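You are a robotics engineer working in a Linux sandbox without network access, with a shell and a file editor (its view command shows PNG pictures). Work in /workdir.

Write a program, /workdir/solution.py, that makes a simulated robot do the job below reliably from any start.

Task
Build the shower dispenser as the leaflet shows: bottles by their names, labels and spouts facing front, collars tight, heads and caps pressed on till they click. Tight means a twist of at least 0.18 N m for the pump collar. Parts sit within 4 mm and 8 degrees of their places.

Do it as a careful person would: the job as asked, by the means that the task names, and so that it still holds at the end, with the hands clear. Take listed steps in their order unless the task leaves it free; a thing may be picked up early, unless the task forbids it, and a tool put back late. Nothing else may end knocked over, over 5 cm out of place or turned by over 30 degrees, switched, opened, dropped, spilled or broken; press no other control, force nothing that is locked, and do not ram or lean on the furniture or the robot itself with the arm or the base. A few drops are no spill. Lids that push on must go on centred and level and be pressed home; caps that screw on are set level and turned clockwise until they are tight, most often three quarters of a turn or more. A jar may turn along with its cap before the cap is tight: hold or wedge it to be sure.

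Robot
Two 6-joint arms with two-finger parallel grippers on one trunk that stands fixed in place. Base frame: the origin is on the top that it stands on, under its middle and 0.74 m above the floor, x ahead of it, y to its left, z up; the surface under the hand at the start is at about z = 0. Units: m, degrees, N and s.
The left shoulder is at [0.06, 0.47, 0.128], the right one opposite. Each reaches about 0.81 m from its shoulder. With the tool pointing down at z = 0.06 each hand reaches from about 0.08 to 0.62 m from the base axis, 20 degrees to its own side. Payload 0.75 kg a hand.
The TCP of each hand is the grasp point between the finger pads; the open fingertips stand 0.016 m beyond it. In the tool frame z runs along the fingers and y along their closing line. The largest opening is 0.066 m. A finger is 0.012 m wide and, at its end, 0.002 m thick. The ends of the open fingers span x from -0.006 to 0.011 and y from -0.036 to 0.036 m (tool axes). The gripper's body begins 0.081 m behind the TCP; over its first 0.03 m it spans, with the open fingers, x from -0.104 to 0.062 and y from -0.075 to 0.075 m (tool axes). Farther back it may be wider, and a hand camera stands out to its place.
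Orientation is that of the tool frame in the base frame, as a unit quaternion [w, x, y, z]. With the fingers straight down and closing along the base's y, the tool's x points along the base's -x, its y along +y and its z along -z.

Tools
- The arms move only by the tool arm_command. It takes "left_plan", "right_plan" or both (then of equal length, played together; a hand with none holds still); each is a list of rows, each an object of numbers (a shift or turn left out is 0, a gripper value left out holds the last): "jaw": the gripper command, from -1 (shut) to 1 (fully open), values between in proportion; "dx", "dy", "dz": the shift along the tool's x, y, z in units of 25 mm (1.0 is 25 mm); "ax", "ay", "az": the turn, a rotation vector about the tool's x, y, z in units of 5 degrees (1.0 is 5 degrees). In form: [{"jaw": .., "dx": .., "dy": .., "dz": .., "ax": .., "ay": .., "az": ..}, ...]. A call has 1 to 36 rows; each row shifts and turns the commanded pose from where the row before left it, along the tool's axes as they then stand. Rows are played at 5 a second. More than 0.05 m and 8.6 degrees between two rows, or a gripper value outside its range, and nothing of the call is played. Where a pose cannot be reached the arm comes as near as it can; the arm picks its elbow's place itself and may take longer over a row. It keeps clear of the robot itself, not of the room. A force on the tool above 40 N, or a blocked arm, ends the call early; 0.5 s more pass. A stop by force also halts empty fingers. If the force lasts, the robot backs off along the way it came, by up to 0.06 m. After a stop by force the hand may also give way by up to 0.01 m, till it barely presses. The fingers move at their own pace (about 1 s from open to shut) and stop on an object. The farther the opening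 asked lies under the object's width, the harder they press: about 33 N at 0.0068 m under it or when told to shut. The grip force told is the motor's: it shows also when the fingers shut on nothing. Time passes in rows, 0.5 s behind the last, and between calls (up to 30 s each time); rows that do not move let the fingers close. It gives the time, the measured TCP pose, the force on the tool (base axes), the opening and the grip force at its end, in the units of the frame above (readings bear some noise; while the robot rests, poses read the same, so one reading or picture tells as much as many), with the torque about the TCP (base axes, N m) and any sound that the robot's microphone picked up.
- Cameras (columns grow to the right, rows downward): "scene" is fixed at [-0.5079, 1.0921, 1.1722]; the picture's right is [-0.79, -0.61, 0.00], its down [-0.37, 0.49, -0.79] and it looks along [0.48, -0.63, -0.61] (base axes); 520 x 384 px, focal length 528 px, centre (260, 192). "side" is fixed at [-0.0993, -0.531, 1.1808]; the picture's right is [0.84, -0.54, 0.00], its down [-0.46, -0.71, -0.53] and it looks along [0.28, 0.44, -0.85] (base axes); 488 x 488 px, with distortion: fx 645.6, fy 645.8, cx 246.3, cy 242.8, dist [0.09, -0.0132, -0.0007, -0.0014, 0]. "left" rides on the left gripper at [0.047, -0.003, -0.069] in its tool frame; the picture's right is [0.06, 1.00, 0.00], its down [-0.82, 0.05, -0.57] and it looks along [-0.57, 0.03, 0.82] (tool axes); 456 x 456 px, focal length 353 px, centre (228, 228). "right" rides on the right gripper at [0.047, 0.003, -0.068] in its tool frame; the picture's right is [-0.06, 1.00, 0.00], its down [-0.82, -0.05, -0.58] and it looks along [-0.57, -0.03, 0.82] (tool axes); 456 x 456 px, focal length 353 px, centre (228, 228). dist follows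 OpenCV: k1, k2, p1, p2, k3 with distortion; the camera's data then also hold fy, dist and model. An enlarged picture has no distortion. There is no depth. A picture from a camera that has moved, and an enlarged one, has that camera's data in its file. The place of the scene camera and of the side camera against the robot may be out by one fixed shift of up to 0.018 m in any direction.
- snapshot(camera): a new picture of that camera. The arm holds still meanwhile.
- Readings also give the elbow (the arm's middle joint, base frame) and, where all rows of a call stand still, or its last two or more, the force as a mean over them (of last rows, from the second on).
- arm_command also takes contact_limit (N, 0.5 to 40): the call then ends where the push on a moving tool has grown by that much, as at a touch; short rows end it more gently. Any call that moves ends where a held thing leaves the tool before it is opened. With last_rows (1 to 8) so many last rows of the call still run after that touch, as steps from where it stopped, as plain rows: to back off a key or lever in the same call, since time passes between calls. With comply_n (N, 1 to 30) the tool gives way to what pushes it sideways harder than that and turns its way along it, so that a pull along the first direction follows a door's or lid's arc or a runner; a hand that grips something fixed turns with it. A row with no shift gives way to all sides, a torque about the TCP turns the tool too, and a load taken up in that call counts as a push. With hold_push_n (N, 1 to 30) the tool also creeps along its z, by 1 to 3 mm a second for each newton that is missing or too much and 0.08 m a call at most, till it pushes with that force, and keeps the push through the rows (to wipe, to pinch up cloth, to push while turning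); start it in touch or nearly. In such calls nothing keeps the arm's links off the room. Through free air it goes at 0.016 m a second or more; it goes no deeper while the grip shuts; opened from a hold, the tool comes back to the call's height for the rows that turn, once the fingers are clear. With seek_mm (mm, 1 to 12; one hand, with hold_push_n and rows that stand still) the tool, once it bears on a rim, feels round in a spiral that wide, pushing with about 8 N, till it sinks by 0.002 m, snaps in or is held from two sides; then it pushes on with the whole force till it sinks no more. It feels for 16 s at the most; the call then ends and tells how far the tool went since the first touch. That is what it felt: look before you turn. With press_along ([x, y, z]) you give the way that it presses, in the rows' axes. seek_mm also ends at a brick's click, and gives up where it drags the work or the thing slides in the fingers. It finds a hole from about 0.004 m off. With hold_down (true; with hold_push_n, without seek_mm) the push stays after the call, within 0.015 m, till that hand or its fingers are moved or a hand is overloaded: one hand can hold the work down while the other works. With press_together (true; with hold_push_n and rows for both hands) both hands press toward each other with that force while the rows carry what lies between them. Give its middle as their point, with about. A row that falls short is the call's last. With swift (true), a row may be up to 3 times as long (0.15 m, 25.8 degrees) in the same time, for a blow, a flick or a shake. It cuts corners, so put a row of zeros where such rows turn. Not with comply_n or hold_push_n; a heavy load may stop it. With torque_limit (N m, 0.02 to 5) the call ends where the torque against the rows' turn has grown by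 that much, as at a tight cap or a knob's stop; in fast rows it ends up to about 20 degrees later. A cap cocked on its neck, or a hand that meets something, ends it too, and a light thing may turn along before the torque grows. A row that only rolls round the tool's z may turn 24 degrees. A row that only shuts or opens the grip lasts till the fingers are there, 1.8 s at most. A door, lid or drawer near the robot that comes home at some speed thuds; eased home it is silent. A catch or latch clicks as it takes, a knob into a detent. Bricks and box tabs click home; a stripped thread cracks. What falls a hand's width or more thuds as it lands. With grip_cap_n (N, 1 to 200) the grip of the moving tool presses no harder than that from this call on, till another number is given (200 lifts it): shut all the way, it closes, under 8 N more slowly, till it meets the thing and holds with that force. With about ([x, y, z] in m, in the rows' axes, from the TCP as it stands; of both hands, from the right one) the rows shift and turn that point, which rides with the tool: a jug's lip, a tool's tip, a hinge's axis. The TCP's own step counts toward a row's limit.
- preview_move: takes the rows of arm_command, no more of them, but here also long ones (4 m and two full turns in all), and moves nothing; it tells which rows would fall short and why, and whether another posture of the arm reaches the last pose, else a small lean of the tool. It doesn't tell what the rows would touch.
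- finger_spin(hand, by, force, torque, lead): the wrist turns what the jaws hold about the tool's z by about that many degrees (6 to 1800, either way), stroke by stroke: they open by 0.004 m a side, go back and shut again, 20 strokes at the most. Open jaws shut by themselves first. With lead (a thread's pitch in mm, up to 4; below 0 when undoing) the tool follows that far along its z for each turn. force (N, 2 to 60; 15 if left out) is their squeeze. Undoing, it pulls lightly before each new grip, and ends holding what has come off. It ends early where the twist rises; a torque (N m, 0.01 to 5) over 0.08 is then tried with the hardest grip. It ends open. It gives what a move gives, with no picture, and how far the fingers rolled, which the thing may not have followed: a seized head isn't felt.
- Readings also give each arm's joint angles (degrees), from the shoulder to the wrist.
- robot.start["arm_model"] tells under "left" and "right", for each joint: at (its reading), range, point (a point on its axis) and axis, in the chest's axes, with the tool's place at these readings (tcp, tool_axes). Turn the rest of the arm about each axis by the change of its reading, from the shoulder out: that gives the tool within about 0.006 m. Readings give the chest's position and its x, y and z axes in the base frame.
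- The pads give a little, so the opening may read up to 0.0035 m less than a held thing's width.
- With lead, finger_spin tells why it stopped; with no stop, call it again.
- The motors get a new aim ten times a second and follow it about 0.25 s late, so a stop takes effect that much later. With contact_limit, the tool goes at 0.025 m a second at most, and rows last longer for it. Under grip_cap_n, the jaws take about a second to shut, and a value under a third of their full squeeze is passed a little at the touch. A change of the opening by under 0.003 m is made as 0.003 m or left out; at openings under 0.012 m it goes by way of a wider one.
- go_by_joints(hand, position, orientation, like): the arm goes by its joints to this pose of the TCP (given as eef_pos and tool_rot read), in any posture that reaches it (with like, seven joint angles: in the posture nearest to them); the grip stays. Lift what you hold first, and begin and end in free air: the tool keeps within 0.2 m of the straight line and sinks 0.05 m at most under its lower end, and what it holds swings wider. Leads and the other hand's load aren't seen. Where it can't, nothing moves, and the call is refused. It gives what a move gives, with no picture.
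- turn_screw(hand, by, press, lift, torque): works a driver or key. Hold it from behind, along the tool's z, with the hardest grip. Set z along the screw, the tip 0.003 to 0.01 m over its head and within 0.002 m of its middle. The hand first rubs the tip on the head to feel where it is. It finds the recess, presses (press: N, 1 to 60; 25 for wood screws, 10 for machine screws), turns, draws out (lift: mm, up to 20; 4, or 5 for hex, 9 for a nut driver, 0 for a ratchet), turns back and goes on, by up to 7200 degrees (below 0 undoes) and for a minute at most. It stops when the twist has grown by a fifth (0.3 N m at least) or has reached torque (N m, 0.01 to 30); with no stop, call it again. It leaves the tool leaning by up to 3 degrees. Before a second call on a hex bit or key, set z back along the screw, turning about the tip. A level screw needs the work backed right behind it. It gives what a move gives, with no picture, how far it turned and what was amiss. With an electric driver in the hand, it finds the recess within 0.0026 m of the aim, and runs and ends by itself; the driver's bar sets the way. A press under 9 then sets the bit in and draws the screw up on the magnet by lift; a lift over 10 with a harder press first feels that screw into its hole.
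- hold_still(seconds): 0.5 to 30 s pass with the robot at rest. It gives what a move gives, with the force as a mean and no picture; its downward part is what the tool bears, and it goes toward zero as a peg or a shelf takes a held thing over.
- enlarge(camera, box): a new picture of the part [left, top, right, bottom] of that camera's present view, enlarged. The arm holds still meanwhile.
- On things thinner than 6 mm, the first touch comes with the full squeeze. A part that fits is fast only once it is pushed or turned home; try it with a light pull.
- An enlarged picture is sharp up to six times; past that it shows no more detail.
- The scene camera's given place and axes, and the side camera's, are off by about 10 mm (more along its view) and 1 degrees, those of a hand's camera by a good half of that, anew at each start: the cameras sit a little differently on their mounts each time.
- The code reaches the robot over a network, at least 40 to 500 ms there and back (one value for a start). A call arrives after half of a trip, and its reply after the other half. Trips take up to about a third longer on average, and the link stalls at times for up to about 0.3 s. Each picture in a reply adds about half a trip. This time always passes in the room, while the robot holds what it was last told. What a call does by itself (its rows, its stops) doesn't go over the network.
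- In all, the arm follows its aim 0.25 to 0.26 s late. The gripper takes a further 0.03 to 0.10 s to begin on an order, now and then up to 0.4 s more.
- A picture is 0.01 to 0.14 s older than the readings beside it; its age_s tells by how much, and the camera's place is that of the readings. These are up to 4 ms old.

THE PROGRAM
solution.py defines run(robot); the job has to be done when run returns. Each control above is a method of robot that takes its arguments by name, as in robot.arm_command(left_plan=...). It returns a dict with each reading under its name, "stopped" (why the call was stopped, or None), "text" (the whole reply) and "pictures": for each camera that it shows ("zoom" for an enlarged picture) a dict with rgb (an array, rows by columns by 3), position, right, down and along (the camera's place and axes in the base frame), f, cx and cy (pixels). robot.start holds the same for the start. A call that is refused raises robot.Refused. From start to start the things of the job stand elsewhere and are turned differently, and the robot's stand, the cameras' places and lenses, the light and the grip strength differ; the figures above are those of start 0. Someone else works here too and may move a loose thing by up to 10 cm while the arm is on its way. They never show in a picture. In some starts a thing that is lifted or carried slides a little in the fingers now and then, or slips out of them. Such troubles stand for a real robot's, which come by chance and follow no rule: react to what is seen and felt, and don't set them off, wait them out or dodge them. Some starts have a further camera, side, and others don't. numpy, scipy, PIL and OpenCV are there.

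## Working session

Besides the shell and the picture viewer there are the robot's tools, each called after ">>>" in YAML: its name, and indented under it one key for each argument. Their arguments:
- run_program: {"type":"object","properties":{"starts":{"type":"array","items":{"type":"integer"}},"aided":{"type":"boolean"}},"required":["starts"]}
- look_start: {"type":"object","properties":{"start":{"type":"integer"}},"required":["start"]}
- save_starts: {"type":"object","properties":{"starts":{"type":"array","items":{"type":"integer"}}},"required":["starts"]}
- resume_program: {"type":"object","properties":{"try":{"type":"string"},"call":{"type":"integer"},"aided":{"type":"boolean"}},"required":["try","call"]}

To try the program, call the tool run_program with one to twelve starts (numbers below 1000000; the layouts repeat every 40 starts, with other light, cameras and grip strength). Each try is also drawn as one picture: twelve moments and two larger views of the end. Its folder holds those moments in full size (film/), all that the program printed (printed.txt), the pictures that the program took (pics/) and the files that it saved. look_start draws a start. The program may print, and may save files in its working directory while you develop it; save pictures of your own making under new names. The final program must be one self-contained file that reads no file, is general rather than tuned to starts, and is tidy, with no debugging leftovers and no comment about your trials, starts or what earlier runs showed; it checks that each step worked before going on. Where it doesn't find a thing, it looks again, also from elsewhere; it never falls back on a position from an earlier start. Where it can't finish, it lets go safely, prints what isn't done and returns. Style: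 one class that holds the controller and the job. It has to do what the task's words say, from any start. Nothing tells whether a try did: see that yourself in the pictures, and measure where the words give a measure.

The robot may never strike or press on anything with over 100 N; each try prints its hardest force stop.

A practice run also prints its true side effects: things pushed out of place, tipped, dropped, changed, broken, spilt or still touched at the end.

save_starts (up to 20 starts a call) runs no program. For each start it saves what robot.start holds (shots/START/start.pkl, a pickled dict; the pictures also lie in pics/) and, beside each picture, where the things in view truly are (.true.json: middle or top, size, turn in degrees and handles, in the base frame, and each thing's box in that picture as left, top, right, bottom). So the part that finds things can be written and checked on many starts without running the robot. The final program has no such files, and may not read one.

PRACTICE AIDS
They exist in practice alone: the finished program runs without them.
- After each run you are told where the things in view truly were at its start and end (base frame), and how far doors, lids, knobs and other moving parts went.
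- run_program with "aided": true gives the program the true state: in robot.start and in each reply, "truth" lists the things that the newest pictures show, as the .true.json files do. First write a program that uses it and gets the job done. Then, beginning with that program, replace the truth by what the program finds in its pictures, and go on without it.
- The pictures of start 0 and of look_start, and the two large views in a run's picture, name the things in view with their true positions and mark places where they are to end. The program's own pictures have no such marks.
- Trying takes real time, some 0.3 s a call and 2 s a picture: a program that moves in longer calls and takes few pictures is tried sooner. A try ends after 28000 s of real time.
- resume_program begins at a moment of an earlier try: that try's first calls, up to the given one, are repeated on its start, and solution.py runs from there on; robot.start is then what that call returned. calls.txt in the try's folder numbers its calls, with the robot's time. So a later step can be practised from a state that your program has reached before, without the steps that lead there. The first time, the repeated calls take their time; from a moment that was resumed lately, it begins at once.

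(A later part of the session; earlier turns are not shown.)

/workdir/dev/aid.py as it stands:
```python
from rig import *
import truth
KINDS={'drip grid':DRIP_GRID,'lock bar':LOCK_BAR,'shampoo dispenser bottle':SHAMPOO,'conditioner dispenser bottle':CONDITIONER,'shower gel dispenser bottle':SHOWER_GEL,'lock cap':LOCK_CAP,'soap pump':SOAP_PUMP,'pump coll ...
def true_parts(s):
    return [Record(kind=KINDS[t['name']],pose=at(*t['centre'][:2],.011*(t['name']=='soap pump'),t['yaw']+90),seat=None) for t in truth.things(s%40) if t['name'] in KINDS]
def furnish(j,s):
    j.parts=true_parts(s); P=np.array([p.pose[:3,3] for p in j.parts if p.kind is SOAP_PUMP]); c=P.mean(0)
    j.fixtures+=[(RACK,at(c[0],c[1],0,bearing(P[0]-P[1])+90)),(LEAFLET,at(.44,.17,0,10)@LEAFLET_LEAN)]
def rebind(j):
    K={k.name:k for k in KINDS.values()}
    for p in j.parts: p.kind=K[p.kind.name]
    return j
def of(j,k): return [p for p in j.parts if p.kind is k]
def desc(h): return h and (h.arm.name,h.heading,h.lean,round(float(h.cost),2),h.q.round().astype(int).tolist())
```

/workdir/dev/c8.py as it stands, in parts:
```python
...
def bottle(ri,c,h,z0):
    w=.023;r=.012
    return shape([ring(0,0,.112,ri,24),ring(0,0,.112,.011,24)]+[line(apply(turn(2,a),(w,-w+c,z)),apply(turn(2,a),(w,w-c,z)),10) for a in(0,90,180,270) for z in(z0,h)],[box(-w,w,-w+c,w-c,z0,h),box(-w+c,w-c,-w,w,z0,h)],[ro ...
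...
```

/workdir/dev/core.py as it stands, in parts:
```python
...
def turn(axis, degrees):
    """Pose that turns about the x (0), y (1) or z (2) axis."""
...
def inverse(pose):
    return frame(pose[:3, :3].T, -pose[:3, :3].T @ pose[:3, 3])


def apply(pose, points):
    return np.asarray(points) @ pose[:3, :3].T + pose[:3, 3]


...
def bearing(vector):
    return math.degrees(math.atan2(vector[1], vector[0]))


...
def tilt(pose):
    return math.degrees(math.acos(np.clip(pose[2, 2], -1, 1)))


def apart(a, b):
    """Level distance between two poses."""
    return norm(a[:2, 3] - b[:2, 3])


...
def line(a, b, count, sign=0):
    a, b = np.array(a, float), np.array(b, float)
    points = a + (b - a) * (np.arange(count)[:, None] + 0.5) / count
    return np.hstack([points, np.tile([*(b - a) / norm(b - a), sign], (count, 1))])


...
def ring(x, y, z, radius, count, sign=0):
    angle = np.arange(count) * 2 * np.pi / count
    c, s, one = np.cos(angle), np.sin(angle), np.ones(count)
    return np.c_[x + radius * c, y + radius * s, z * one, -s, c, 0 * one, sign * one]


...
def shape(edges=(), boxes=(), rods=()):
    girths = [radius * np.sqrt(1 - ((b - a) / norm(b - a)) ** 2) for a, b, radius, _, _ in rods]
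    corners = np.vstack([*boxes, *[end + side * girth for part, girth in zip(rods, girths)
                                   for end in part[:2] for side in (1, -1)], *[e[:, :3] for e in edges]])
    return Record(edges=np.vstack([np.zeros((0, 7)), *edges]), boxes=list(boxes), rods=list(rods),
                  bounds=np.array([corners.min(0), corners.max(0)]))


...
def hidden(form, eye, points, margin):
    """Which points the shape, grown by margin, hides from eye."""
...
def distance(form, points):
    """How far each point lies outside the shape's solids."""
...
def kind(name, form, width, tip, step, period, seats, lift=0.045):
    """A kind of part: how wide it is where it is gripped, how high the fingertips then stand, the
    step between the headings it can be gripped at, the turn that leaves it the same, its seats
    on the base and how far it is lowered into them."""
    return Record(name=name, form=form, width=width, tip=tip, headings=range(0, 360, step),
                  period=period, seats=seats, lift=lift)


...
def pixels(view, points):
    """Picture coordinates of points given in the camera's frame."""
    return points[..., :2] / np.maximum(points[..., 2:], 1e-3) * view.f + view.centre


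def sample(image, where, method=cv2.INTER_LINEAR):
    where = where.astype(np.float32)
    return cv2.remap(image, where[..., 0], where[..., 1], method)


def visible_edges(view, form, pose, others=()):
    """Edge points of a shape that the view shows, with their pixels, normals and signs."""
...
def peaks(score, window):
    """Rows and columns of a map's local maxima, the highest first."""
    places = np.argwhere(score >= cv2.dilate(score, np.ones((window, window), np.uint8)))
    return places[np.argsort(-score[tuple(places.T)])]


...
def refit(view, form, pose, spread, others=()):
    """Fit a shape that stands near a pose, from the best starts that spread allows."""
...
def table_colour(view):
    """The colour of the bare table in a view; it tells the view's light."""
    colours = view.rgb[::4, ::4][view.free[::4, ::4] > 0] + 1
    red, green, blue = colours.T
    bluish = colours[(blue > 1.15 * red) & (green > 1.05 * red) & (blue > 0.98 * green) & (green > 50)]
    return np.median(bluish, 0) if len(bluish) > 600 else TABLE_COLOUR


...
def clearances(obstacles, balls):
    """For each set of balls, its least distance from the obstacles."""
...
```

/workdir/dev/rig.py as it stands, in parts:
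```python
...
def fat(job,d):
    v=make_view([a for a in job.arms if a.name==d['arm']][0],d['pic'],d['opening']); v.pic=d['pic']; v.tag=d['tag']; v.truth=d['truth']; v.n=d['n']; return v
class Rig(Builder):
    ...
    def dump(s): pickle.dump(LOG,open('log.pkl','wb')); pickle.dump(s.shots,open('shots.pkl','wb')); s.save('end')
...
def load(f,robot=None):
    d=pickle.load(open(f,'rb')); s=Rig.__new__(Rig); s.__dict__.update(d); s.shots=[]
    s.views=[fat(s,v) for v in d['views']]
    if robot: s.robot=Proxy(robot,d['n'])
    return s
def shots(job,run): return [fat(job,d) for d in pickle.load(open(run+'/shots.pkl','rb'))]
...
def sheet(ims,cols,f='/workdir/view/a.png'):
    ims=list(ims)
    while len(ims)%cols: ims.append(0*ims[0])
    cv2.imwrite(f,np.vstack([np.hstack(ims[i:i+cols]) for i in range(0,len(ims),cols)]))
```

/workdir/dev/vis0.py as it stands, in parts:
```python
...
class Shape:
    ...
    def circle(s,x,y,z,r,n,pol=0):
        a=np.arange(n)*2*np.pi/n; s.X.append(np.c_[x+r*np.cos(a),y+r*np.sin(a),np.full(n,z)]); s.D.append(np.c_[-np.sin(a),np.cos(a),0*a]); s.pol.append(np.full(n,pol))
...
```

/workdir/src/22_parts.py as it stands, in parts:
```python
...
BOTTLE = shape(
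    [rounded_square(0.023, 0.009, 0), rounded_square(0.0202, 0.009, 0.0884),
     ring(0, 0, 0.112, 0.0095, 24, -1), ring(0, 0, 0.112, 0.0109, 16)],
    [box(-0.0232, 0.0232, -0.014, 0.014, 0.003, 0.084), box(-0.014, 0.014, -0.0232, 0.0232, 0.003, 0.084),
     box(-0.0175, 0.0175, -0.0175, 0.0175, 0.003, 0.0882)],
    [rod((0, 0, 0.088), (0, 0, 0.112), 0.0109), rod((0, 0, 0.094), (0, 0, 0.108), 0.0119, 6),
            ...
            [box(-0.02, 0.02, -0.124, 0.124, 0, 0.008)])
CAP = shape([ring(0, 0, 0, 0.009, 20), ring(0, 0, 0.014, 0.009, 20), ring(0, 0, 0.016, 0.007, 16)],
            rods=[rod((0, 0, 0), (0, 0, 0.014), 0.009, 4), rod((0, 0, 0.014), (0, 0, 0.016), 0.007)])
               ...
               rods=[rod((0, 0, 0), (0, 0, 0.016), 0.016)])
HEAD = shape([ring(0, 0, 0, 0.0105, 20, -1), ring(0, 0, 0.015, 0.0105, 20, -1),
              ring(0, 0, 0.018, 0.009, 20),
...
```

View /workdir/view/a.png

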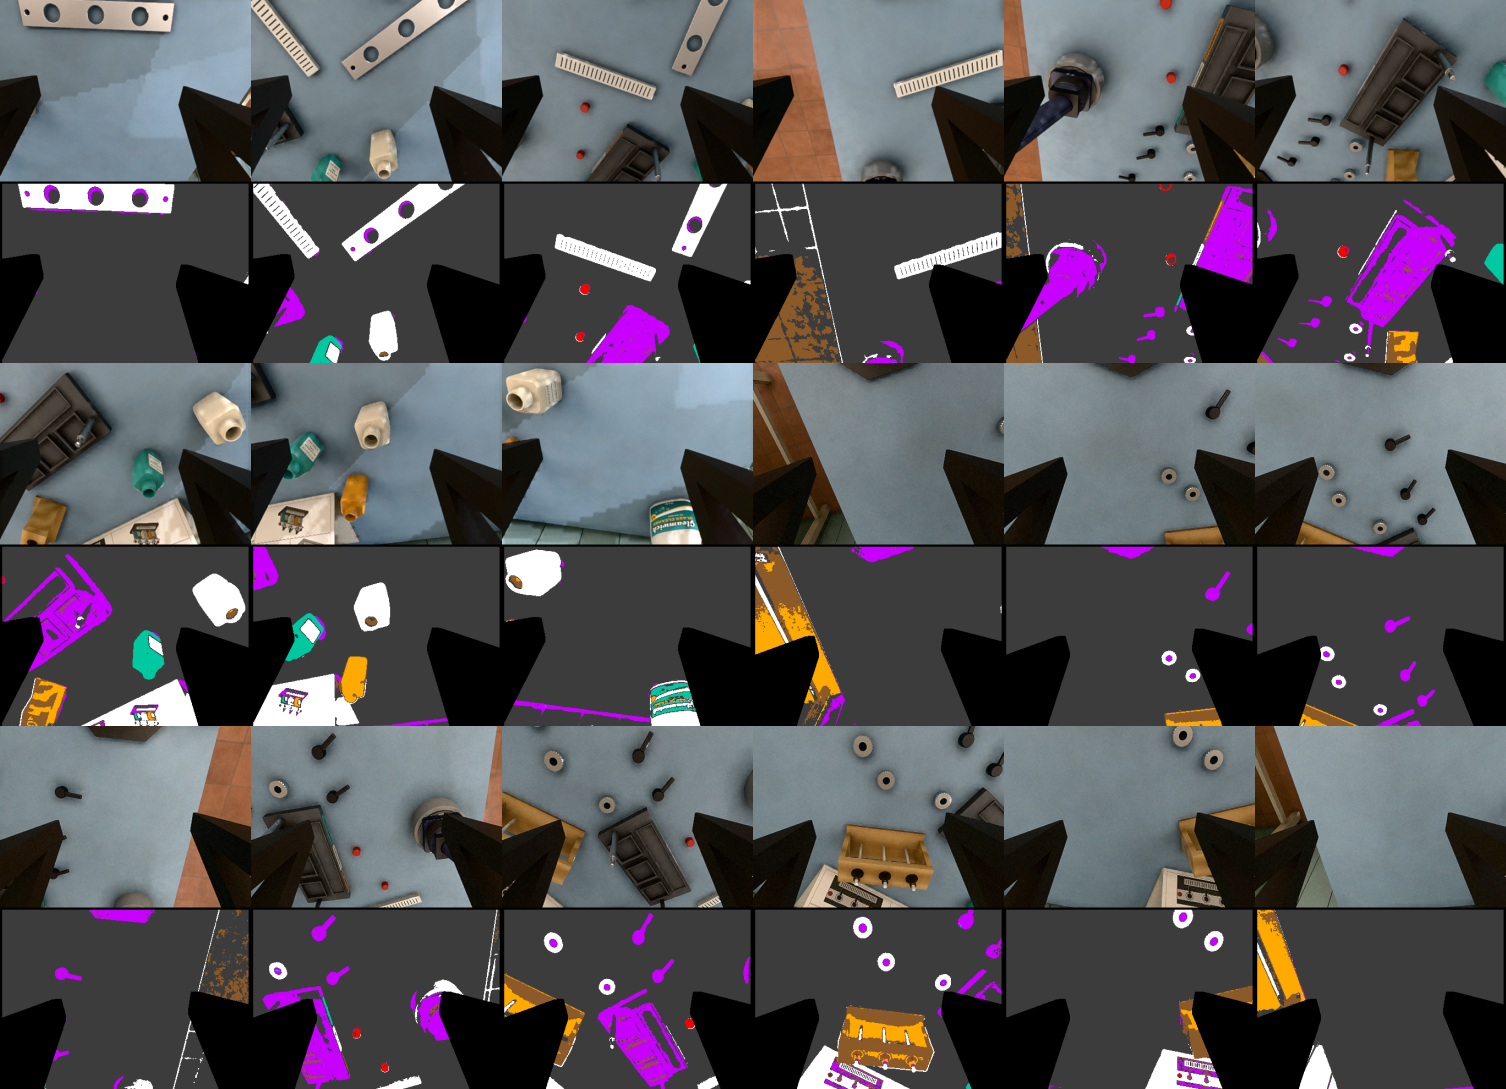

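```bash
cd /workdir; cat > src/32_search.py <<'E'


# --------------------------------------------------------------- searching

TABLE = np.array([[-0.04, -0.58], [0.66, 0.7]])
CELL = 0.0025


def filled(mask):
    """A mask with its patches made convex, so that a label counts as part of its bottle."""
    mask = cv2.morphologyEx(mask.astype(np.uint8), cv2.MORPH_OPEN, np.ones((2, 2), np.uint8))
    for patch in cv2.findContours(mask, cv2.RETR_EXTERNAL, cv2.CHAIN_APPROX_SIMPLE)[0]:
        cv2.fillConvexPoly(mask, cv2.convexHull(patch), 1)
    return mask


def colour_mask(view, colour):
    if view.colours is None:
        red, green, blue = np.moveaxis(np.log((view.rgb + 5) / (table_colour(view) + 5)), 2, 0)
        view.colours = {
            "pale": (red - blue > 0.18) & (red - blue < 0.8) & (green > -0.35),
            "amber": filled((green - blue > 0.45) & (red - green > 0.25)),
            "teal": filled(red - green < -0.4),
            "red": (red - green > 0.7) & (green - blue < 0.65),
            "black": (green < -0.6) & (abs(red - green) < 0.6) & (green - blue < 0.45)}
    return np.float32(view.colours[colour] * view.free)


def plane(xs, ys, z):
    return np.float32(np.dstack([*np.meshgrid(xs, ys, indexing="ij"), np.full((len(xs), len(ys)), z)]))


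def evidence(views, colour, points):
    """For each point of a map, the share of the views in which it has a colour."""
    coloured, seen = 0, 0.1
    for view in views:
        local = apply(np.float32(inverse(view.pose)), points)
        where, weight = pixels(view, local), 0.1 / (local**2).sum(-1)
        coloured += weight * sample(colour_mask(view, colour), where)
        seen += weight * sample(np.float32(view.free), where)
    return coloured / seen


def spot(views, kind, rest, region, yaws):
    """Poses in a region at which a thing would match the colours seen, the likeliest first."""
    xs, ys = (np.arange(low, high, CELL) for low, high in region.T)
    corners = apply(rest, list(itertools.product(*kind.form.bounds.T)))
    top, radius = corners[:, 2].max(), norm(corners[:, :2], axis=1).max() + 0.012
    span = CELL * np.arange(-int(radius / CELL), int(radius / CELL) + 1)
    turns = [turn(2, yaw) @ rest for yaw in np.arange(*yaws, math.degrees(0.008 / radius))]
    levels = [0.8 * top] if top < 0.03 else [0.012, min(0.8 * top, 0.075)]
    scores = np.zeros((len(turns), len(xs), len(ys)), np.float32)
    for z in levels:
        above = evidence(views, kind.colour, plane(xs, ys, z))
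        for score, pose in zip(scores, turns):
            gap = distance(kind.form, apply(inverse(pose), plane(span, span, z)).reshape(-1, 3))
            inside, around = gap < 0.0005, (gap > 0.002) & (gap < 0.012)
            pattern = inside / max(inside.sum(), 1) - around / around.sum()
            score += cv2.filter2D(above, -1, pattern.reshape(len(span), -1) / len(levels),
                                  borderType=cv2.BORDER_CONSTANT)
    best = scores.max(0)
    return [(best[i, j], at(xs[i], ys[j]) @ turns[scores[:, i, j].argmax()])
            for i, j in peaks(best, 11)[:40] if best[i, j] > 0.15]


def filling(form, step=0.004):
    """Points spread through a shape's solids."""
    step = max(step, np.prod(np.ptp(form.bounds, axis=0)) ** (1 / 3) / 10)
    points = np.array(list(itertools.product(*[np.arange(low + step / 2, high, step)
                                               for low, high in form.bounds.T])))
    return points[distance(form, points) < 0]


def best_views(views, form, pose, others, count):
    """The views that show most of a shape, and largest."""
    def worth(view):
        shown = len(visible_edges(view, form, pose, others).points)
        return shown**2 / norm(view.pose[:3, 3] - pose[:3, 3])
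    return sorted(views, key=worth, reverse=True)[:count]


def examine(view, kind, pose, others, slack=0.003):
    """Fit a thing that lies near a pose; its quality also tells whether its colour is there."""
    swing = 0 if kind.period < 90 and tilt(pose) % 180 < 1 else min(slack / abs(kind.form.bounds).max(), 0.1)
    found = refit(view, kind.form, pose, (slack, slack, 0.0012, 0.3, 0.3, math.degrees(swing)), others)
    points = apply(found.pose, filling(kind.form))
    where = pixels(view, apply(inverse(view.pose), points))[None]
    shown = sample(view.free, where, cv2.INTER_NEAREST)[0] > 0
    for other, place in others:
        shown &= ~hidden(other, *(apply(inverse(place), p) for p in (view.pose[:3, 3], points)), 0)
    found.cover = sample(colour_mask(view, kind.colour), where)[0] @ shown / (shown.sum() + 1)
    found.shown = shown.mean()
    return found
E
cat > dev/d2.py <<'E'
from aid import *
COL={DRIP_GRID.name:'pale',SHAMPOO.name:'amber',CONDITIONER.name:'pale',SHOWER_GEL.name:'teal',LOCK_BAR.name:'pale',LOCK_CAP.name:'red',PUMP_COLLAR.name:'pale',PUMP_HEAD.name:'black'}
R=Record(name='rack',form=RACK,colour='amber',period=180,seats=[0]); L=Record(name='leaflet',form=LEAFLET,colour='pale',period=360,seats=[0])
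for s in map(int,sys.argv[1:]):
    j=load('ck/%d.ck'%s); TP=true_parts(s); known=list(j.fixtures); t0=time.time(); print('START',s)
    for k in (L,R,SHOWER_GEL,SHAMPOO,CONDITIONER,LOCK_BAR,DRIP_GRID,PUMP_COLLAR,PUMP_HEAD,LOCK_CAP):
        if k.name in COL: k.colour=COL[k.name]
        C=spot(j.views,k,LEAFLET_LEAN if k is L else np.eye(4),TABLE,(-45,45) if k is L else (0,90 if k.form is BOTTLE else k.period)); n=0; o=[]
        for sc,P in C:
            if clearances(known,[np.c_[apply(P,filling(k.form)),np.zeros(len(filling(k.form)))]])[0]<-.002: continue
            F=[examine(v,k,P,known) for v in best_views(j.views,k.form,P,known,2)]; f=max(F,key=lambda f:f.quality*f.cover)
            T=[p.pose for p in TP if p.kind is k]; c=apply(f.pose,k.form.bounds.mean(0))
            if T: t=min(T,key=lambda t:norm(t[:2,3]-c[:2])); per=90 if k.form is BOTTLE else k.period; e='%.0fmm %.0fd'%(norm(t[:2,3]-c[:2])*1e3,((bearing(f.pose[:,0])-bearing(t[:,0])+per/2)%per-per/2)*(per>15))
            else: e='(%.2f %.2f %.0f)'%(*f.pose[:2,3],bearing(f.pose[:,0]))
            n+=1; o.append('%s%.2f q%.2f c%.2f %s'%('X ' if n>len(k.seats) else '',sc,f.quality,f.cover,e))
            if n<=len(k.seats): known.append((k.form,f.pose))
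            else: break
        print(' ',k.name[-7:],' | '.join(o))
    print('  t %.0f'%(time.time()-t0))
E
cd dev; python d2.py 0 3 5
```

```text
START 0
  leaflet 0.24 q0.26 c0.84 (0.60 0.15 -0) | X 0.21 q0.20 c0.14 (0.63 0.14 0)
  rack 0.33 q0.24 c0.28 (0.41 0.31 155) | X 0.30 q0.48 c0.97 (0.46 -0.21 170)
  wer gel 0.52 q0.49 c0.98 4mm -9d | X 0.23 q0.24 c0.55 524mm -9d
  shampoo 0.30 q0.42 c1.00 868mm 6d | X 0.26 q0.26 c1.00 565mm 6d
  itioner 0.41 q0.21 c0.48 123mm -13d | X 0.36 q0.31 c0.66 242mm -31d
  ock bar 0.54 q0.36 c0.62 125mm 13d | X 0.54 q0.26 c0.00 124mm 11d
  ip grid 0.45 q1.00 c0.95 462mm -9d | X 0.43 q0.33 c0.93 345mm -13d
  collar 0.71 q0.50 c0.72 4mm -0d | 0.71 q0.50 c0.68 3mm -0d | 0.71 q0.48 c0.66 2mm -0d | X 0.49 q0.21 c0.95 388mm -0d
  mp head 0.81 q0.70 c0.95 4mm -1d | 0.78 q0.59 c0.98 4mm 1d | 0.76 q0.65 c0.97 4mm 0d | X 0.44 q0.07 c0.99 369mm 109d
  ock cap 0.83 q0.55 c0.96 4mm 0d | 0.81 q0.50 c0.96 4mm 0d
  t 20
START 3
  leaflet 0.21 q0.43 c0.90 (0.60 0.03 -1) | X 0.18 q0.87 c0.95 (0.63 -0.01 -1)
  rack 0.33 q0.17 c0.30 (0.38 0.27 163) | X 0.29 q0.39 c0.97 (0.46 -0.18 1)
  wer gel 0.53 q0.69 c1.00 6mm 5d | X 0.39 q0.38 c0.58 483mm -35d
  shampoo 0.26 q0.30 c0.98 351mm 13d | X 0.24 q0.36 c1.00 479mm 13d
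  itioner 0.52 q0.70 c0.95 5mm 2d | X 0.33 q0.24 c0.61 152mm 33d
  ock bar 0.75 q1.00 c0.76 5mm -0d | X 0.54 q0.55 c0.56 310mm 80d
  ip grid 0.71 q0.93 c0.97 5mm -0d | X 0.47 q0.22 c0.82 93mm 21d
  collar 0.70 q0.91 c0.56 4mm -0d | 0.69 q0.81 c0.76 5mm 0d | 0.69 q0.81 c0.76 6mm 0d | X 0.37 q0.34 c0.80 315mm -0d
  mp head 0.84 q0.82 c0.97 5mm -0d | 0.79 q0.87 c0.96 5mm 0d | 0.68 q0.66 c0.99 5mm -1d | X 0.47 q0.35 c0.92 611mm -55d
  ock cap 0.82 q0.75 c0.92 4mm -0d | 0.82 q0.61 c0.96 5mm -0d
  t 19
START 5
  leaflet 0.21 q0.54 c0.88 (0.60 0.03 -1) | X 0.20 q0.35 c0.89 (0.63 -0.02 -0)
  rack 0.34 q0.32 c0.63 (0.55 0.27 140) | X 0.33 q0.37 c0.78 (0.06 0.43 34)
  wer gel 0.49 q0.79 c0.99 4mm 2d | X 0.38 q0.36 c0.71 479mm -18d
  shampoo 0.29 q0.20 c0.99 991mm 17d | X 0.27 q0.30 c0.99 387mm -32d
  itioner 0.49 q0.81 c0.95 3mm -1d | X 0.48 q0.24 c0.74 298mm 19d
  ock bar 0.69 q0.95 c0.82 3mm -0d | X 0.61 q0.45 c0.62 207mm 88d
  ip grid 0.76 q1.00 c0.97 3mm -0d | X 0.46 q0.36 c0.94 468mm 77d
  collar 0.77 q0.58 c0.73 4mm 0d | 0.75 q0.60 c0.79 3mm 0d | 0.72 q0.77 c0.66 4mm 0d | X 0.40 q0.37 c0.84 256mm 0d
  mp head 0.75 q0.80 c0.97 3mm 1d | 0.75 q0.83 c0.97 3mm 1d | 0.65 q0.82 c0.95 3mm 0d | X 0.52 q0.35 c0.97 151mm -55d
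  ock cap 0.83 q0.85 c0.97 3mm 0d | 0.75 q0.66 c0.54 4mm 0d
  t 19
```

```bash
cd /workdir/dev; cat > d3.py <<'E'
from aid import *
ims=[]
xs,ys=np.arange(.75,-.1,-.003),np.arange(.8,-.7,-.003)
for s in map(int,sys.argv[1:]):
    j=load('ck/%d.ck'%s); P=plane(xs,ys,.005); num=0;den=1e-3
    for v in j.views:
        l=apply(inverse(v.pose),P); w=pixels(v,l); k=sample(np.float32(v.free),w)*(.1/(l**2).sum(-1))**2; num=num+k[...,None]*sample(v.rgb,w); den=den+k[...,None]
    im=(num/den)[...,::-1].clip(0,255).astype(np.uint8).copy()
    for x in(0,.2,.4,.6): cv2.line(im,(0,int((.75-x)/.003)),(8,int((.75-x)/.003)),(0,0,255))
    for y in np.arange(-.6,.7,.2): cv2.line(im,(int((.8-y)/.003),284),(int((.8-y)/.003),276),(0,0,255))
    cv2.putText(im,str(s),(14,14),0,.5,(0,0,255)); ims.append(im)
sheet(ims,3)
E
python d3.py 0 3 4 5 6 9 10 11 12
```

```text
(no output)
```

View /workdir/view/a.png

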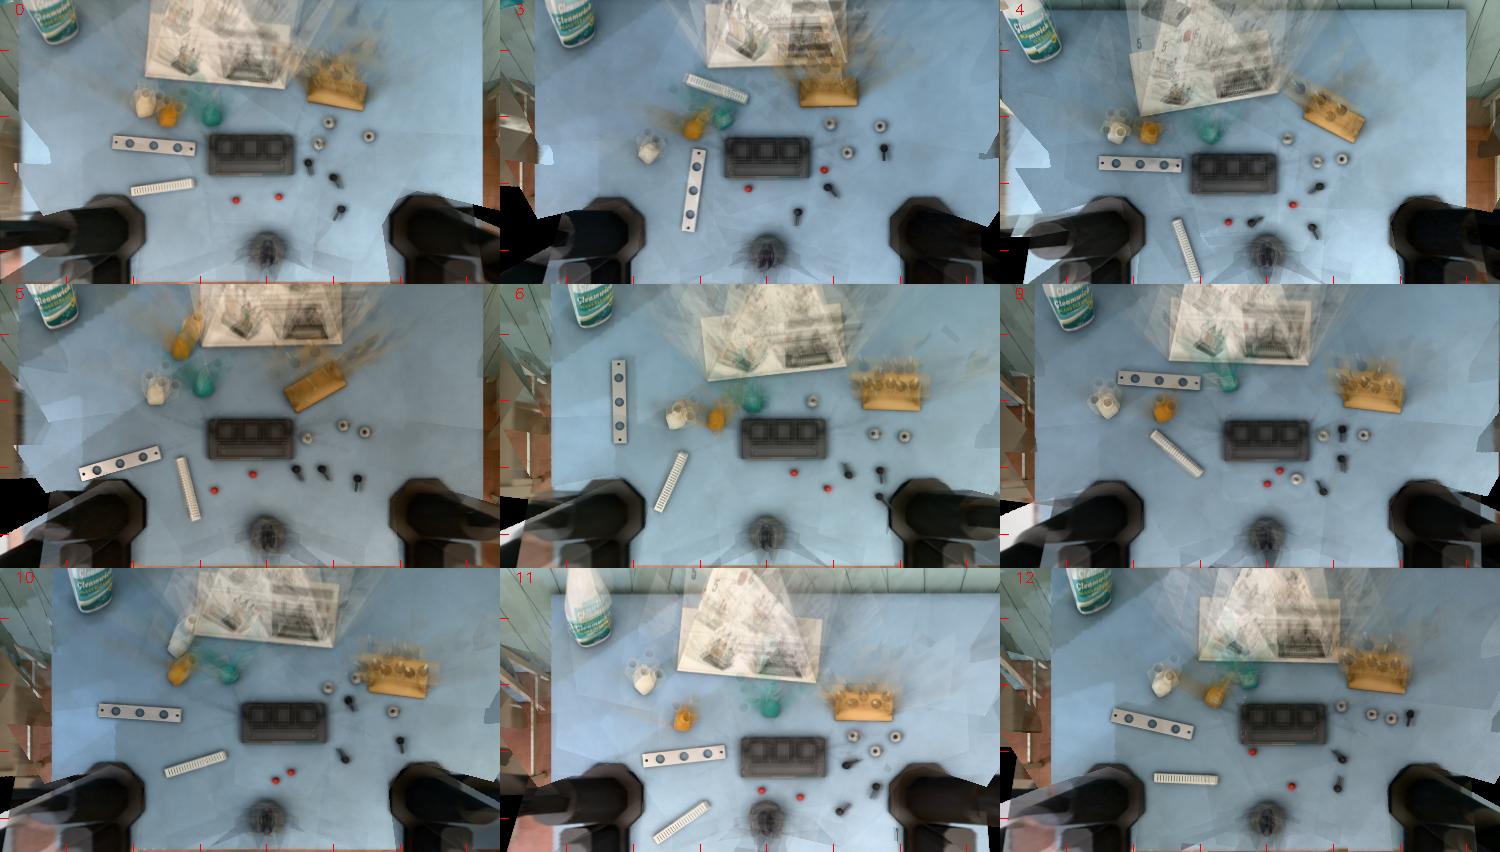

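```bash
cd /workdir; python - <<'E'
s=open('src/32_search.py').read()
s=s.replace('''        cv2.fillConvexPoly(mask, cv2.convexHull(patch), 1)
''','''        hull = cv2.convexHull(patch)
        if cv2.contourArea(hull) < 2 * cv2.contourArea(patch):
            cv2.fillConvexPoly(mask, hull, 1)
''').replace('(red - green > 0.25))','(red - green > 0.25) & (red > -0.7))')
s=s.replace("levels = [0.8 * top] if top < 0.03 else [0.012, min(0.8 * top, 0.075)]","levels = [0.8 * top] if top < 0.03 else [0.005, 0.7 * top] if top < 0.2 else [0.002]")
s=s[:s.index('def examine')]+'''def contrast(view, kind, pose, others):
    """By how much a thing's colour is commoner within its silhouette than around it."""
    corners = apply(inverse(view.pose) @ pose, list(itertools.product(*kind.form.bounds.T)))
    depth, where = corners[:, 2].mean(), pixels(view, corners)
    rim = 0.008 * view.f / max(depth, 0.02)
    where = np.dstack(np.meshgrid(*np.linspace(where.min(0) - rim, where.max(0) + rim, 50).T))
    rays = np.c_[((where - view.centre) / view.f).reshape(-1, 2), np.ones(2500)]

    def hits(form, place, length, margin):
        into = inverse(place) @ view.pose
        return hidden(form, into[:3, 3], apply(into, rays * length), margin)

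    free = sample(view.free, where, cv2.INTER_NEAREST).ravel() > 0
    whole = hits(kind.form, pose, 2, -0.0005)
    inside, around = whole & free, hits(kind.form, pose, 2, 0.007) & ~hits(kind.form, pose, 2, 0.002) & free
    for form, place in others:
        inside &= ~hits(form, place, 0.9 * depth, 0)
        around &= ~hits(form, place, 2, 0.002)
    coloured = sample(colour_mask(view, kind.colour), where).ravel()
    return (coloured @ inside / max(inside.sum(), 0.3 * whole.sum(), 1)
            - (coloured @ around + 2) / (around.sum() + 8))


def examine(view, kind, pose, others, slack=0.003):
    """Fit a thing that lies near a pose, and tell from edges and colour how sure it is."""
    swing = 0 if kind.period < 90 and tilt(pose) % 180 < 1 else min(slack / abs(kind.form.bounds[:, :2]).max(), 0.15)
    found = refit(view, kind.form, pose, (slack, slack, 0.0012, 0.3, 0.3, math.degrees(swing)), others)
    found.cover = contrast(view, kind, found.pose, others)
    found.sure = max(found.cover, 0) * min(found.quality + 0.4, 1)
    return found
'''
open('src/32_search.py','w').write(s)
s=open('dev/d2.py').read()
a=s.index('        for sc,P in C:')
s=s[:a]+'''        A=[]; fl=filling(k.form)
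        for sc,P in C:
            if clearances(known,[np.c_[apply(P,fl),np.zeros(len(fl))]])[0]<-.002 or any(apart(P,f.pose)<.02 for f in A): continue
            F=[examine(v,k,P,known) for v in best_views(j.views,k.form,P,known,2)]; f=max(F,key=lambda f:f.sure); f.sc=sc; A.append(f)
            if len(A)>=len(k.seats)+4: break
        for f in sorted(A,key=lambda f:-f.sure)[:len(k.seats)+1]:
            T=[p.pose for p in TP if p.kind is k]; c=apply(f.pose,k.form.bounds.mean(0))
            if T: t=min(T,key=lambda t:norm(t[:2,3]-c[:2])); per=90 if k.form is BOTTLE else k.period; e='%.0fmm %.0fd'%(norm(t[:2,3]-c[:2])*1e3,((bearing(f.pose[:,0])-bearing(t[:,0])+per/2)%per-per/2)*(per>15))
            else: e='(%.2f %.2f %.0f)'%(*f.pose[:2,3],bearing(f.pose[:,0]))
            n+=1; o.append('%s%.2f q%.2f c%.2f %s'%('X ' if n>len(k.seats) else '',f.sc,f.quality,f.cover,e))
            if n<=len(k.seats): known.append((k.form,f.pose))
        print(' ',k.name[-7:],' | '.join(o[-2:]))
    print('  t %.0f'%(time.time()-t0))
'''
open('dev/d2.py','w').write(s)
E
cd dev; python d2.py 0 5 10
```

```text
START 0
  leaflet 0.47 q0.69 c0.72 (0.50 0.16 -4) | X 0.43 q0.28 c0.18 (0.63 0.14 -0)
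  rack 0.34 q0.93 c0.92 (0.47 -0.21 170) | X 0.27 q0.26 c0.47 (0.51 -0.19 33)
  wer gel 0.56 q0.63 c0.97 5mm 0d | X 0.25 q0.26 c0.21 532mm -35d
  shampoo 0.59 q0.66 c0.98 4mm 0d
  itioner 0.41 q0.61 c0.94 3mm -1d | X 0.36 q0.32 c0.46 215mm -16d
  ock bar 0.75 q0.89 c0.81 4mm -0d | X 0.57 q0.49 c0.60 46mm -0d
  ip grid 0.92 q0.84 c0.99 3mm 0d | X 0.38 q0.17 c0.51 548mm -6d
  collar 0.71 q0.48 c0.64 2mm -0d | X 0.33 q0.19 c0.64 321mm -0d
  mp head 0.78 q0.59 c0.97 4mm 1d | X 0.47 q0.37 c0.49 3mm 165d
  ock cap 0.83 q0.55 c0.94 4mm 0d | 0.81 q0.50 c0.95 4mm 0d
  t 30
START 5
  leaflet 0.45 q0.87 c0.84 (0.57 -0.01 1) | X 0.38 q0.51 c0.41 (0.64 0.05 1)
  rack 0.42 q0.86 c0.90 (0.44 -0.14 30) | X 0.29 q0.14 c0.22 (0.57 0.27 142)
  wer gel 0.55 q0.68 c0.99 4mm 2d | X 0.26 q0.33 c0.26 497mm 40d
  shampoo 0.49 q0.56 c0.98 4mm 0d | X 0.17 q0.37 c0.18 552mm 22d
  itioner 0.56 q0.79 c0.94 3mm -1d | X 0.50 q0.27 c0.64 302mm 14d
  ock bar 0.69 q0.93 c0.81 2mm -0d | X 0.53 q0.46 c0.65 47mm -0d
  ip grid 0.76 q0.97 c0.99 2mm -0d | X 0.42 q0.00 c0.75 561mm 76d
  collar 0.77 q0.56 c0.73 4mm 0d | X 0.32 q0.19 c0.49 326mm 0d
  mp head 0.75 q0.83 c0.98 3mm 1d | X 0.52 q0.35 c0.70 151mm -55d
  ock cap 0.83 q0.85 c0.97 3mm 0d | 0.75 q0.66 c0.62 4mm 0d
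  t 30
START 10
  leaflet 0.46 q0.66 c0.75 (0.53 0.00 -5) | X 0.41 q0.66 c0.53 (0.54 0.07 -6)
  rack 0.35 q0.89 c0.97 (0.41 -0.39 173) | X 0.27 q0.20 c0.46 (0.42 -0.44 93)
  wer gel 0.52 q0.74 c0.94 4mm -2d | X 0.22 q0.37 c0.30 470mm -39d
  shampoo 0.58 q0.75 c0.97 4mm -0d | X 0.24 q0.22 c0.30 479mm -32d
  itioner 0.43 q0.76 c0.85 4mm -1d | X 0.35 q0.30 c0.45 208mm 41d
  ock bar 0.72 q0.99 c0.79 3mm 0d | X 0.54 q0.51 c0.62 64mm 0d
  ip grid 0.90 q0.96 c0.97 3mm 0d | X 0.47 q0.21 c0.22 591mm -18d
  collar 0.71 q0.44 c0.65 3mm -0d | X 0.39 q0.13 c0.21 240mm 0d
  mp head 0.78 q0.70 c0.99 4mm 0d | X 0.50 q0.33 c0.46 5mm -165d
  ock cap 0.78 q0.76 c0.98 4mm -0d | 0.83 q0.53 c0.95 5mm -0d
  t 30
```

```bash
cd /workdir/dev; cat pf.py; cat > d4.py <<'E'
from aid import *
ims=[]
def crop(v,form,P,size=330,r=.03):
    c=apply(inverse(v.pose)@P,form.bounds.mean(0) if form is not PUMP else [0,0,.1]); w=pixels(v,c); h=r*v.f/c[2]; z=size/(2*h)
    M=np.float32([[z,0,size/2-z*w[0]],[0,z,size/2-z*w[1]]]); im=cv2.warpAffine((255*(v.pic['rgb'][...,::-1]/255.)**.8).astype(np.uint8),M,(size,size),flags=cv2.INTER_CUBIC)
    for p in visible_edges(v,form,P).where: cv2.circle(im,tuple(np.round((M[:,:2]@p+M[:,2])*16).astype(int).tolist()),14,(0,255,0),-1,cv2.LINE_AA,4)
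    return im
if __name__=='__main__':
  for run,idx,form in(('023',(0,1,3,4),COLLAR),('024',(0,),COLLAR),('022',(0,2,3,5,6),PUMP),('021',(1,2,4,8,9),CAP)):
    R=glob.glob('/workdir/runs/'+run+'*')[0]; j=load(R+'/end.ck'); D=pickle.load(open(R+'/shots.pkl','rb'))
    for i in idx:
        v=fat(j,D[i]); P=v.pose@D[i]['marks'][0][1]; f=fit([v],form,P,(.001,.001,.001,1,1,0),(6,4,3,2)); print(run,i,round(f.quality,2),f.pose[2,3].round(4)); ims.append(crop(v,form,f.pose,300,.018 if form is CAP else .026))
  sheet(ims,5)
E
python d4.py
```

```text
from rig import *
from scipy.optimize import least_squares
def pfit(V,mk,p,pose,reaches=(12,8,5,3,3),yaw=True,freez=False):
    x=np.r_[np.zeros(4),p]; P=lambda x:pose@at(x[0]*1e-3,x[1]*1e-3,x[3]*1e-3*freez,x[2]*yaw)
    for reach in reaches:
        obs=[]
        for v in V:
            e=visible_edges(v,mk(*x[4:]*1e-3),P(x))
            if len(e.points)==0: continue
            g,c=nearest_edges(v,e,reach if v.f>500 else max(2,reach/2)); obs.append((v,e.index,e.where+e.normal*g[:,None],e.normal,c))
        def res(x):
            f=mk(*x[4:]*1e-3); R=[]
            for v,ix,uv,n,c in obs:
                rel=inverse(v.pose)@P(x); r=((pixels(v,apply(rel,outline(f,inverse(rel)[:3,3])[ix,:3]))-uv)*n).sum(1); s=reach*.3
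                R.append(np.sign(r)*s*np.sqrt(np.log1p((r/s)**2))*np.sqrt(c))
            return np.r_[np.concatenate(R),(x[4:]-p)*.1,x[:4]*.001]
        x=least_squares(res,x,max_nfev=10,diff_step=None).x
    print(x[4:].round(2),(P(x)[:3,3]*1e3).round(1),round(bearing(P(x)[:,0]),1)); return mk(*x[4:]*1e-3),P(x)
def seed(v,u,z,yaw=0):
    d=v.pose[:3,:3]@np.r_[(np.array(u)-v.centre)/v.f,1]; p=v.pose[:3,3]+d*(z-v.pose[2,3])/d[2]; return at(p[0],p[1],0,yaw)
023 0 0.63 0.0003
023 1 0.95 0.0
023 3 0.45 0.1813
023 4 0.74 0.1321
024 0 0.65 0.1324
022 0 0.54 0.0108
022 2 0.44 0.1212
022 3 0.42 0.1458
022 5 0.58 0.038
022 6 0.59 0.0118
021 1 0.77 -0.0018
021 2 0.63 -0.0011
021 4 0.65 0.1589
021 8 0.68 0.1163
021 9 0.85 -0.0017
```

View /workdir/view/a.png

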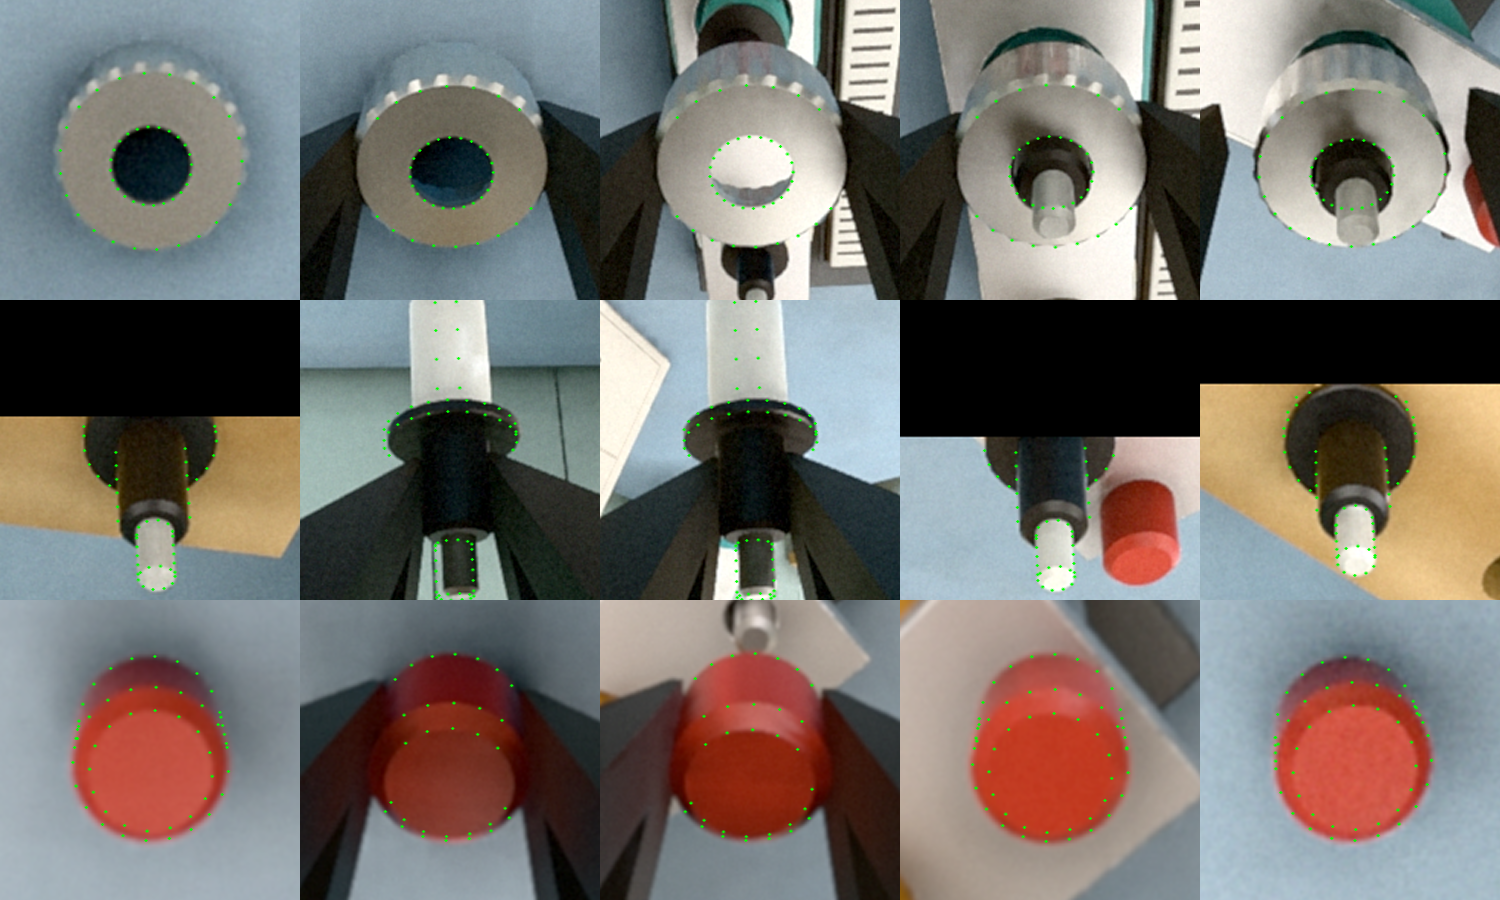

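```bash
cd /workdir; python - <<'E'
s=open('src/22_parts.py').read()
a=s.index('CAP = shape'); b=s.index('HEAD = shape')
s=s[:a]+'''CAP = shape([ring(0, 0, 0, 0.00886, 20), ring(0, 0, 0.014, 0.00886, 20), ring(0, 0, 0.016, 0.0069, 16)],
            rods=[rod((0, 0, 0), (0, 0, 0.014), 0.00886, 4), rod((0, 0, 0.014), (0, 0, 0.016), 0.0069)])
FLANGE = 0.097
PUMP = shape([ring(0, 0, FLANGE, 0.0115, 24, -1), ring(0, 0, FLANGE + 0.002, 0.0115, 24, -1),
              ring(0, 0, 0.116, 0.006, 10), ring(0, 0, 0.117, 0.003, 8), ring(0, 0, 0.1257, 0.003, 10)],
             rods=[rod((0, 0, 0), (0, 0, 0.069), 0.002, 12), rod((0, 0, 0.069), (0, 0, FLANGE), 0.0075, 10),
                   rod((0, 0, FLANGE), (0, 0, FLANGE + 0.002), 0.0115),
                   rod((0, 0, FLANGE + 0.002), (0, 0, 0.116), 0.006, 6, -1),
                   rod((0, 0, 0.117), (0, 0, 0.1257), 0.003, 5)])
COLLAR = shape([ring(0, 0, 0.016, 0.015, 24), ring(0, 0, 0.016, 0.0067, 24)],
               rods=[rod((0, 0, 0), (0, 0, 0.016), 0.016)])
'''+s[b:]
open('src/22_parts.py','w').write(s)
E
cd dev; cat > d5.py <<'E'
from aid import *
ims=[]; out={}
for s in (0,3,4,5,6,9,10,11,12,13,14,15):
    j=load('ck/%d.ck'%s); TP=[p for p in true_parts(s) if p.kind in BOTTLES]
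    for p in TP:
        oth=[(BOTTLE,o.pose) for o in TP if o is not p]; v=best_views(j.views,BOTTLE,p.pose,oth,1)[0]; p.pose=refit(v,BOTTLE,p.pose,(.003,.003,.001,.3,.3,1),oth).pose; out[s,p.kind.name]=p.pose
        if p.kind is not CONDITIONER and s>3: continue
        for k in range(4):
            P=p.pose@turn(2,90*k); n=-P[:3,0]; c=apply(P,[-.023,0,.045])
            def worth(v):
                d=v.pose[:3,3]-c; w=pixels(v,apply(inverse(v.pose),c)); return (d@n)/norm(d)**3*sample(v.free,w[None,None],0)[0,0]
            v=max(j.views,key=worth); g=plane(np.linspace(.09,0,135),np.linspace(.025,-.025,75),-.0232)[...,::-1]
            im=sample(v.pic['rgb'],pixels(v,apply(inverse(v.pose)@P,g)))[...,::-1].copy(); cv2.putText(im,'%.1f'%worth(v),(2,12),0,.4,(0,0,255)); ims.append(np.pad(im,((0,4),(0,4),(0,0))))
sheet(ims,16); pickle.dump(out,open('bottles.pkl','wb'))
E
python d5.py
```

```text
(no output)
```

View /workdir/view/a.png

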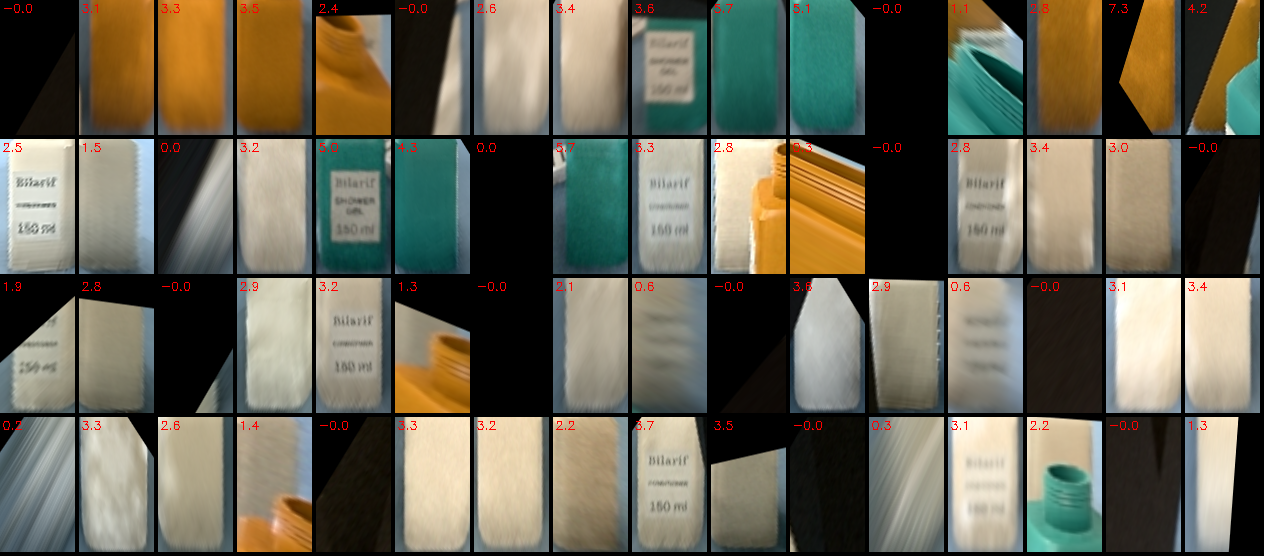

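```bash
cd /workdir; cat >> src/32_search.py <<'E'


def lettering(view, pose, others):
    """How strongly a bottle's front shows the three lines of a label, and how well the view sees it."""
    heights = np.linspace(0.024, 0.067, 30)
    patch = apply(pose, plane(heights, np.linspace(-0.008, 0.008, 9), -0.0232)[..., ::-1])
    eye, where = view.pose[:3, 3], pixels(view, apply(inverse(view.pose), patch))
    sight = eye - patch.mean((0, 1))
    facing = -pose[:3, 0] @ sight / norm(sight)
    if facing < 0.17 or not sample(view.free, where, cv2.INTER_NEAREST).all() or any(
            hidden(form, apply(inverse(place), eye), apply(inverse(place), patch.reshape(-1, 3)), 0.004).any()
            for form, place in others):
        return 0.0, 0.0
    profile = np.log(sample(view.rgb, where).mean((1, 2)) + 5)
    profile -= np.polyval(np.polyfit(heights, profile, 3), heights)
    return 2 * abs(np.mean(profile * np.exp(2j * np.pi * heights / 0.0148))), facing / norm(sight) ** 2
E
cd dev; cat > d6.py <<'E'
from aid import *
B=pickle.load(open('bottles.pkl','rb')); R={}
for s in (0,3,4,5,6,9,10,11,12,13,14,15):
    j=load('ck/%d.ck'%s)
    for k in BOTTLES:
        oth=[(BOTTLE,B[s,o.name]) for o in BOTTLES if o is not k]+j.fixtures
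        for i in range(4):
            L=np.array([lettering(v,B[s,k.name]@SIDES[i],oth) for v in j.views]); L=L[L[:,1]>1]
            if len(L): R.setdefault((k.name,i==0),[]).append((np.average(L[:,0],weights=L[:,1]**2),L[:,1].max()))
for k,v in sorted(R.items()):
    v=np.array(sorted(v)); print(k,len(v),(v[:6] if k[1] else v[-6:]).T.round(3).tolist())
E
python d6.py
```

```text
('conditioner', False) 20 [[0.002, 0.003, 0.003, 0.003, 0.004, 0.005], [2.567, 2.224, 3.355, 2.909, 2.921, 3.59]]
('conditioner', True) 7 [[0.044, 0.061, 0.064, 0.078, 0.08, 0.081], [3.074, 1.618, 3.266, 3.258, 3.706, 2.845]]
('shampoo', False) 26 [[0.004, 0.004, 0.004, 0.004, 0.005, 0.005], [3.403, 4.655, 3.333, 3.341, 2.862, 1.235]]
('shampoo', True) 7 [[0.041, 0.07, 0.074, 0.076, 0.084, 0.094], [3.027, 3.361, 3.524, 2.576, 3.223, 7.166]]
('shower gel', False) 26 [[0.005, 0.006, 0.007, 0.008, 0.008, 0.01], [3.351, 2.602, 2.172, 2.638, 4.607, 3.656]]
('shower gel', True) 11 [[0.029, 0.04, 0.046, 0.05, 0.053, 0.053], [2.854, 3.642, 4.204, 3.572, 4.22, 2.639]]
```

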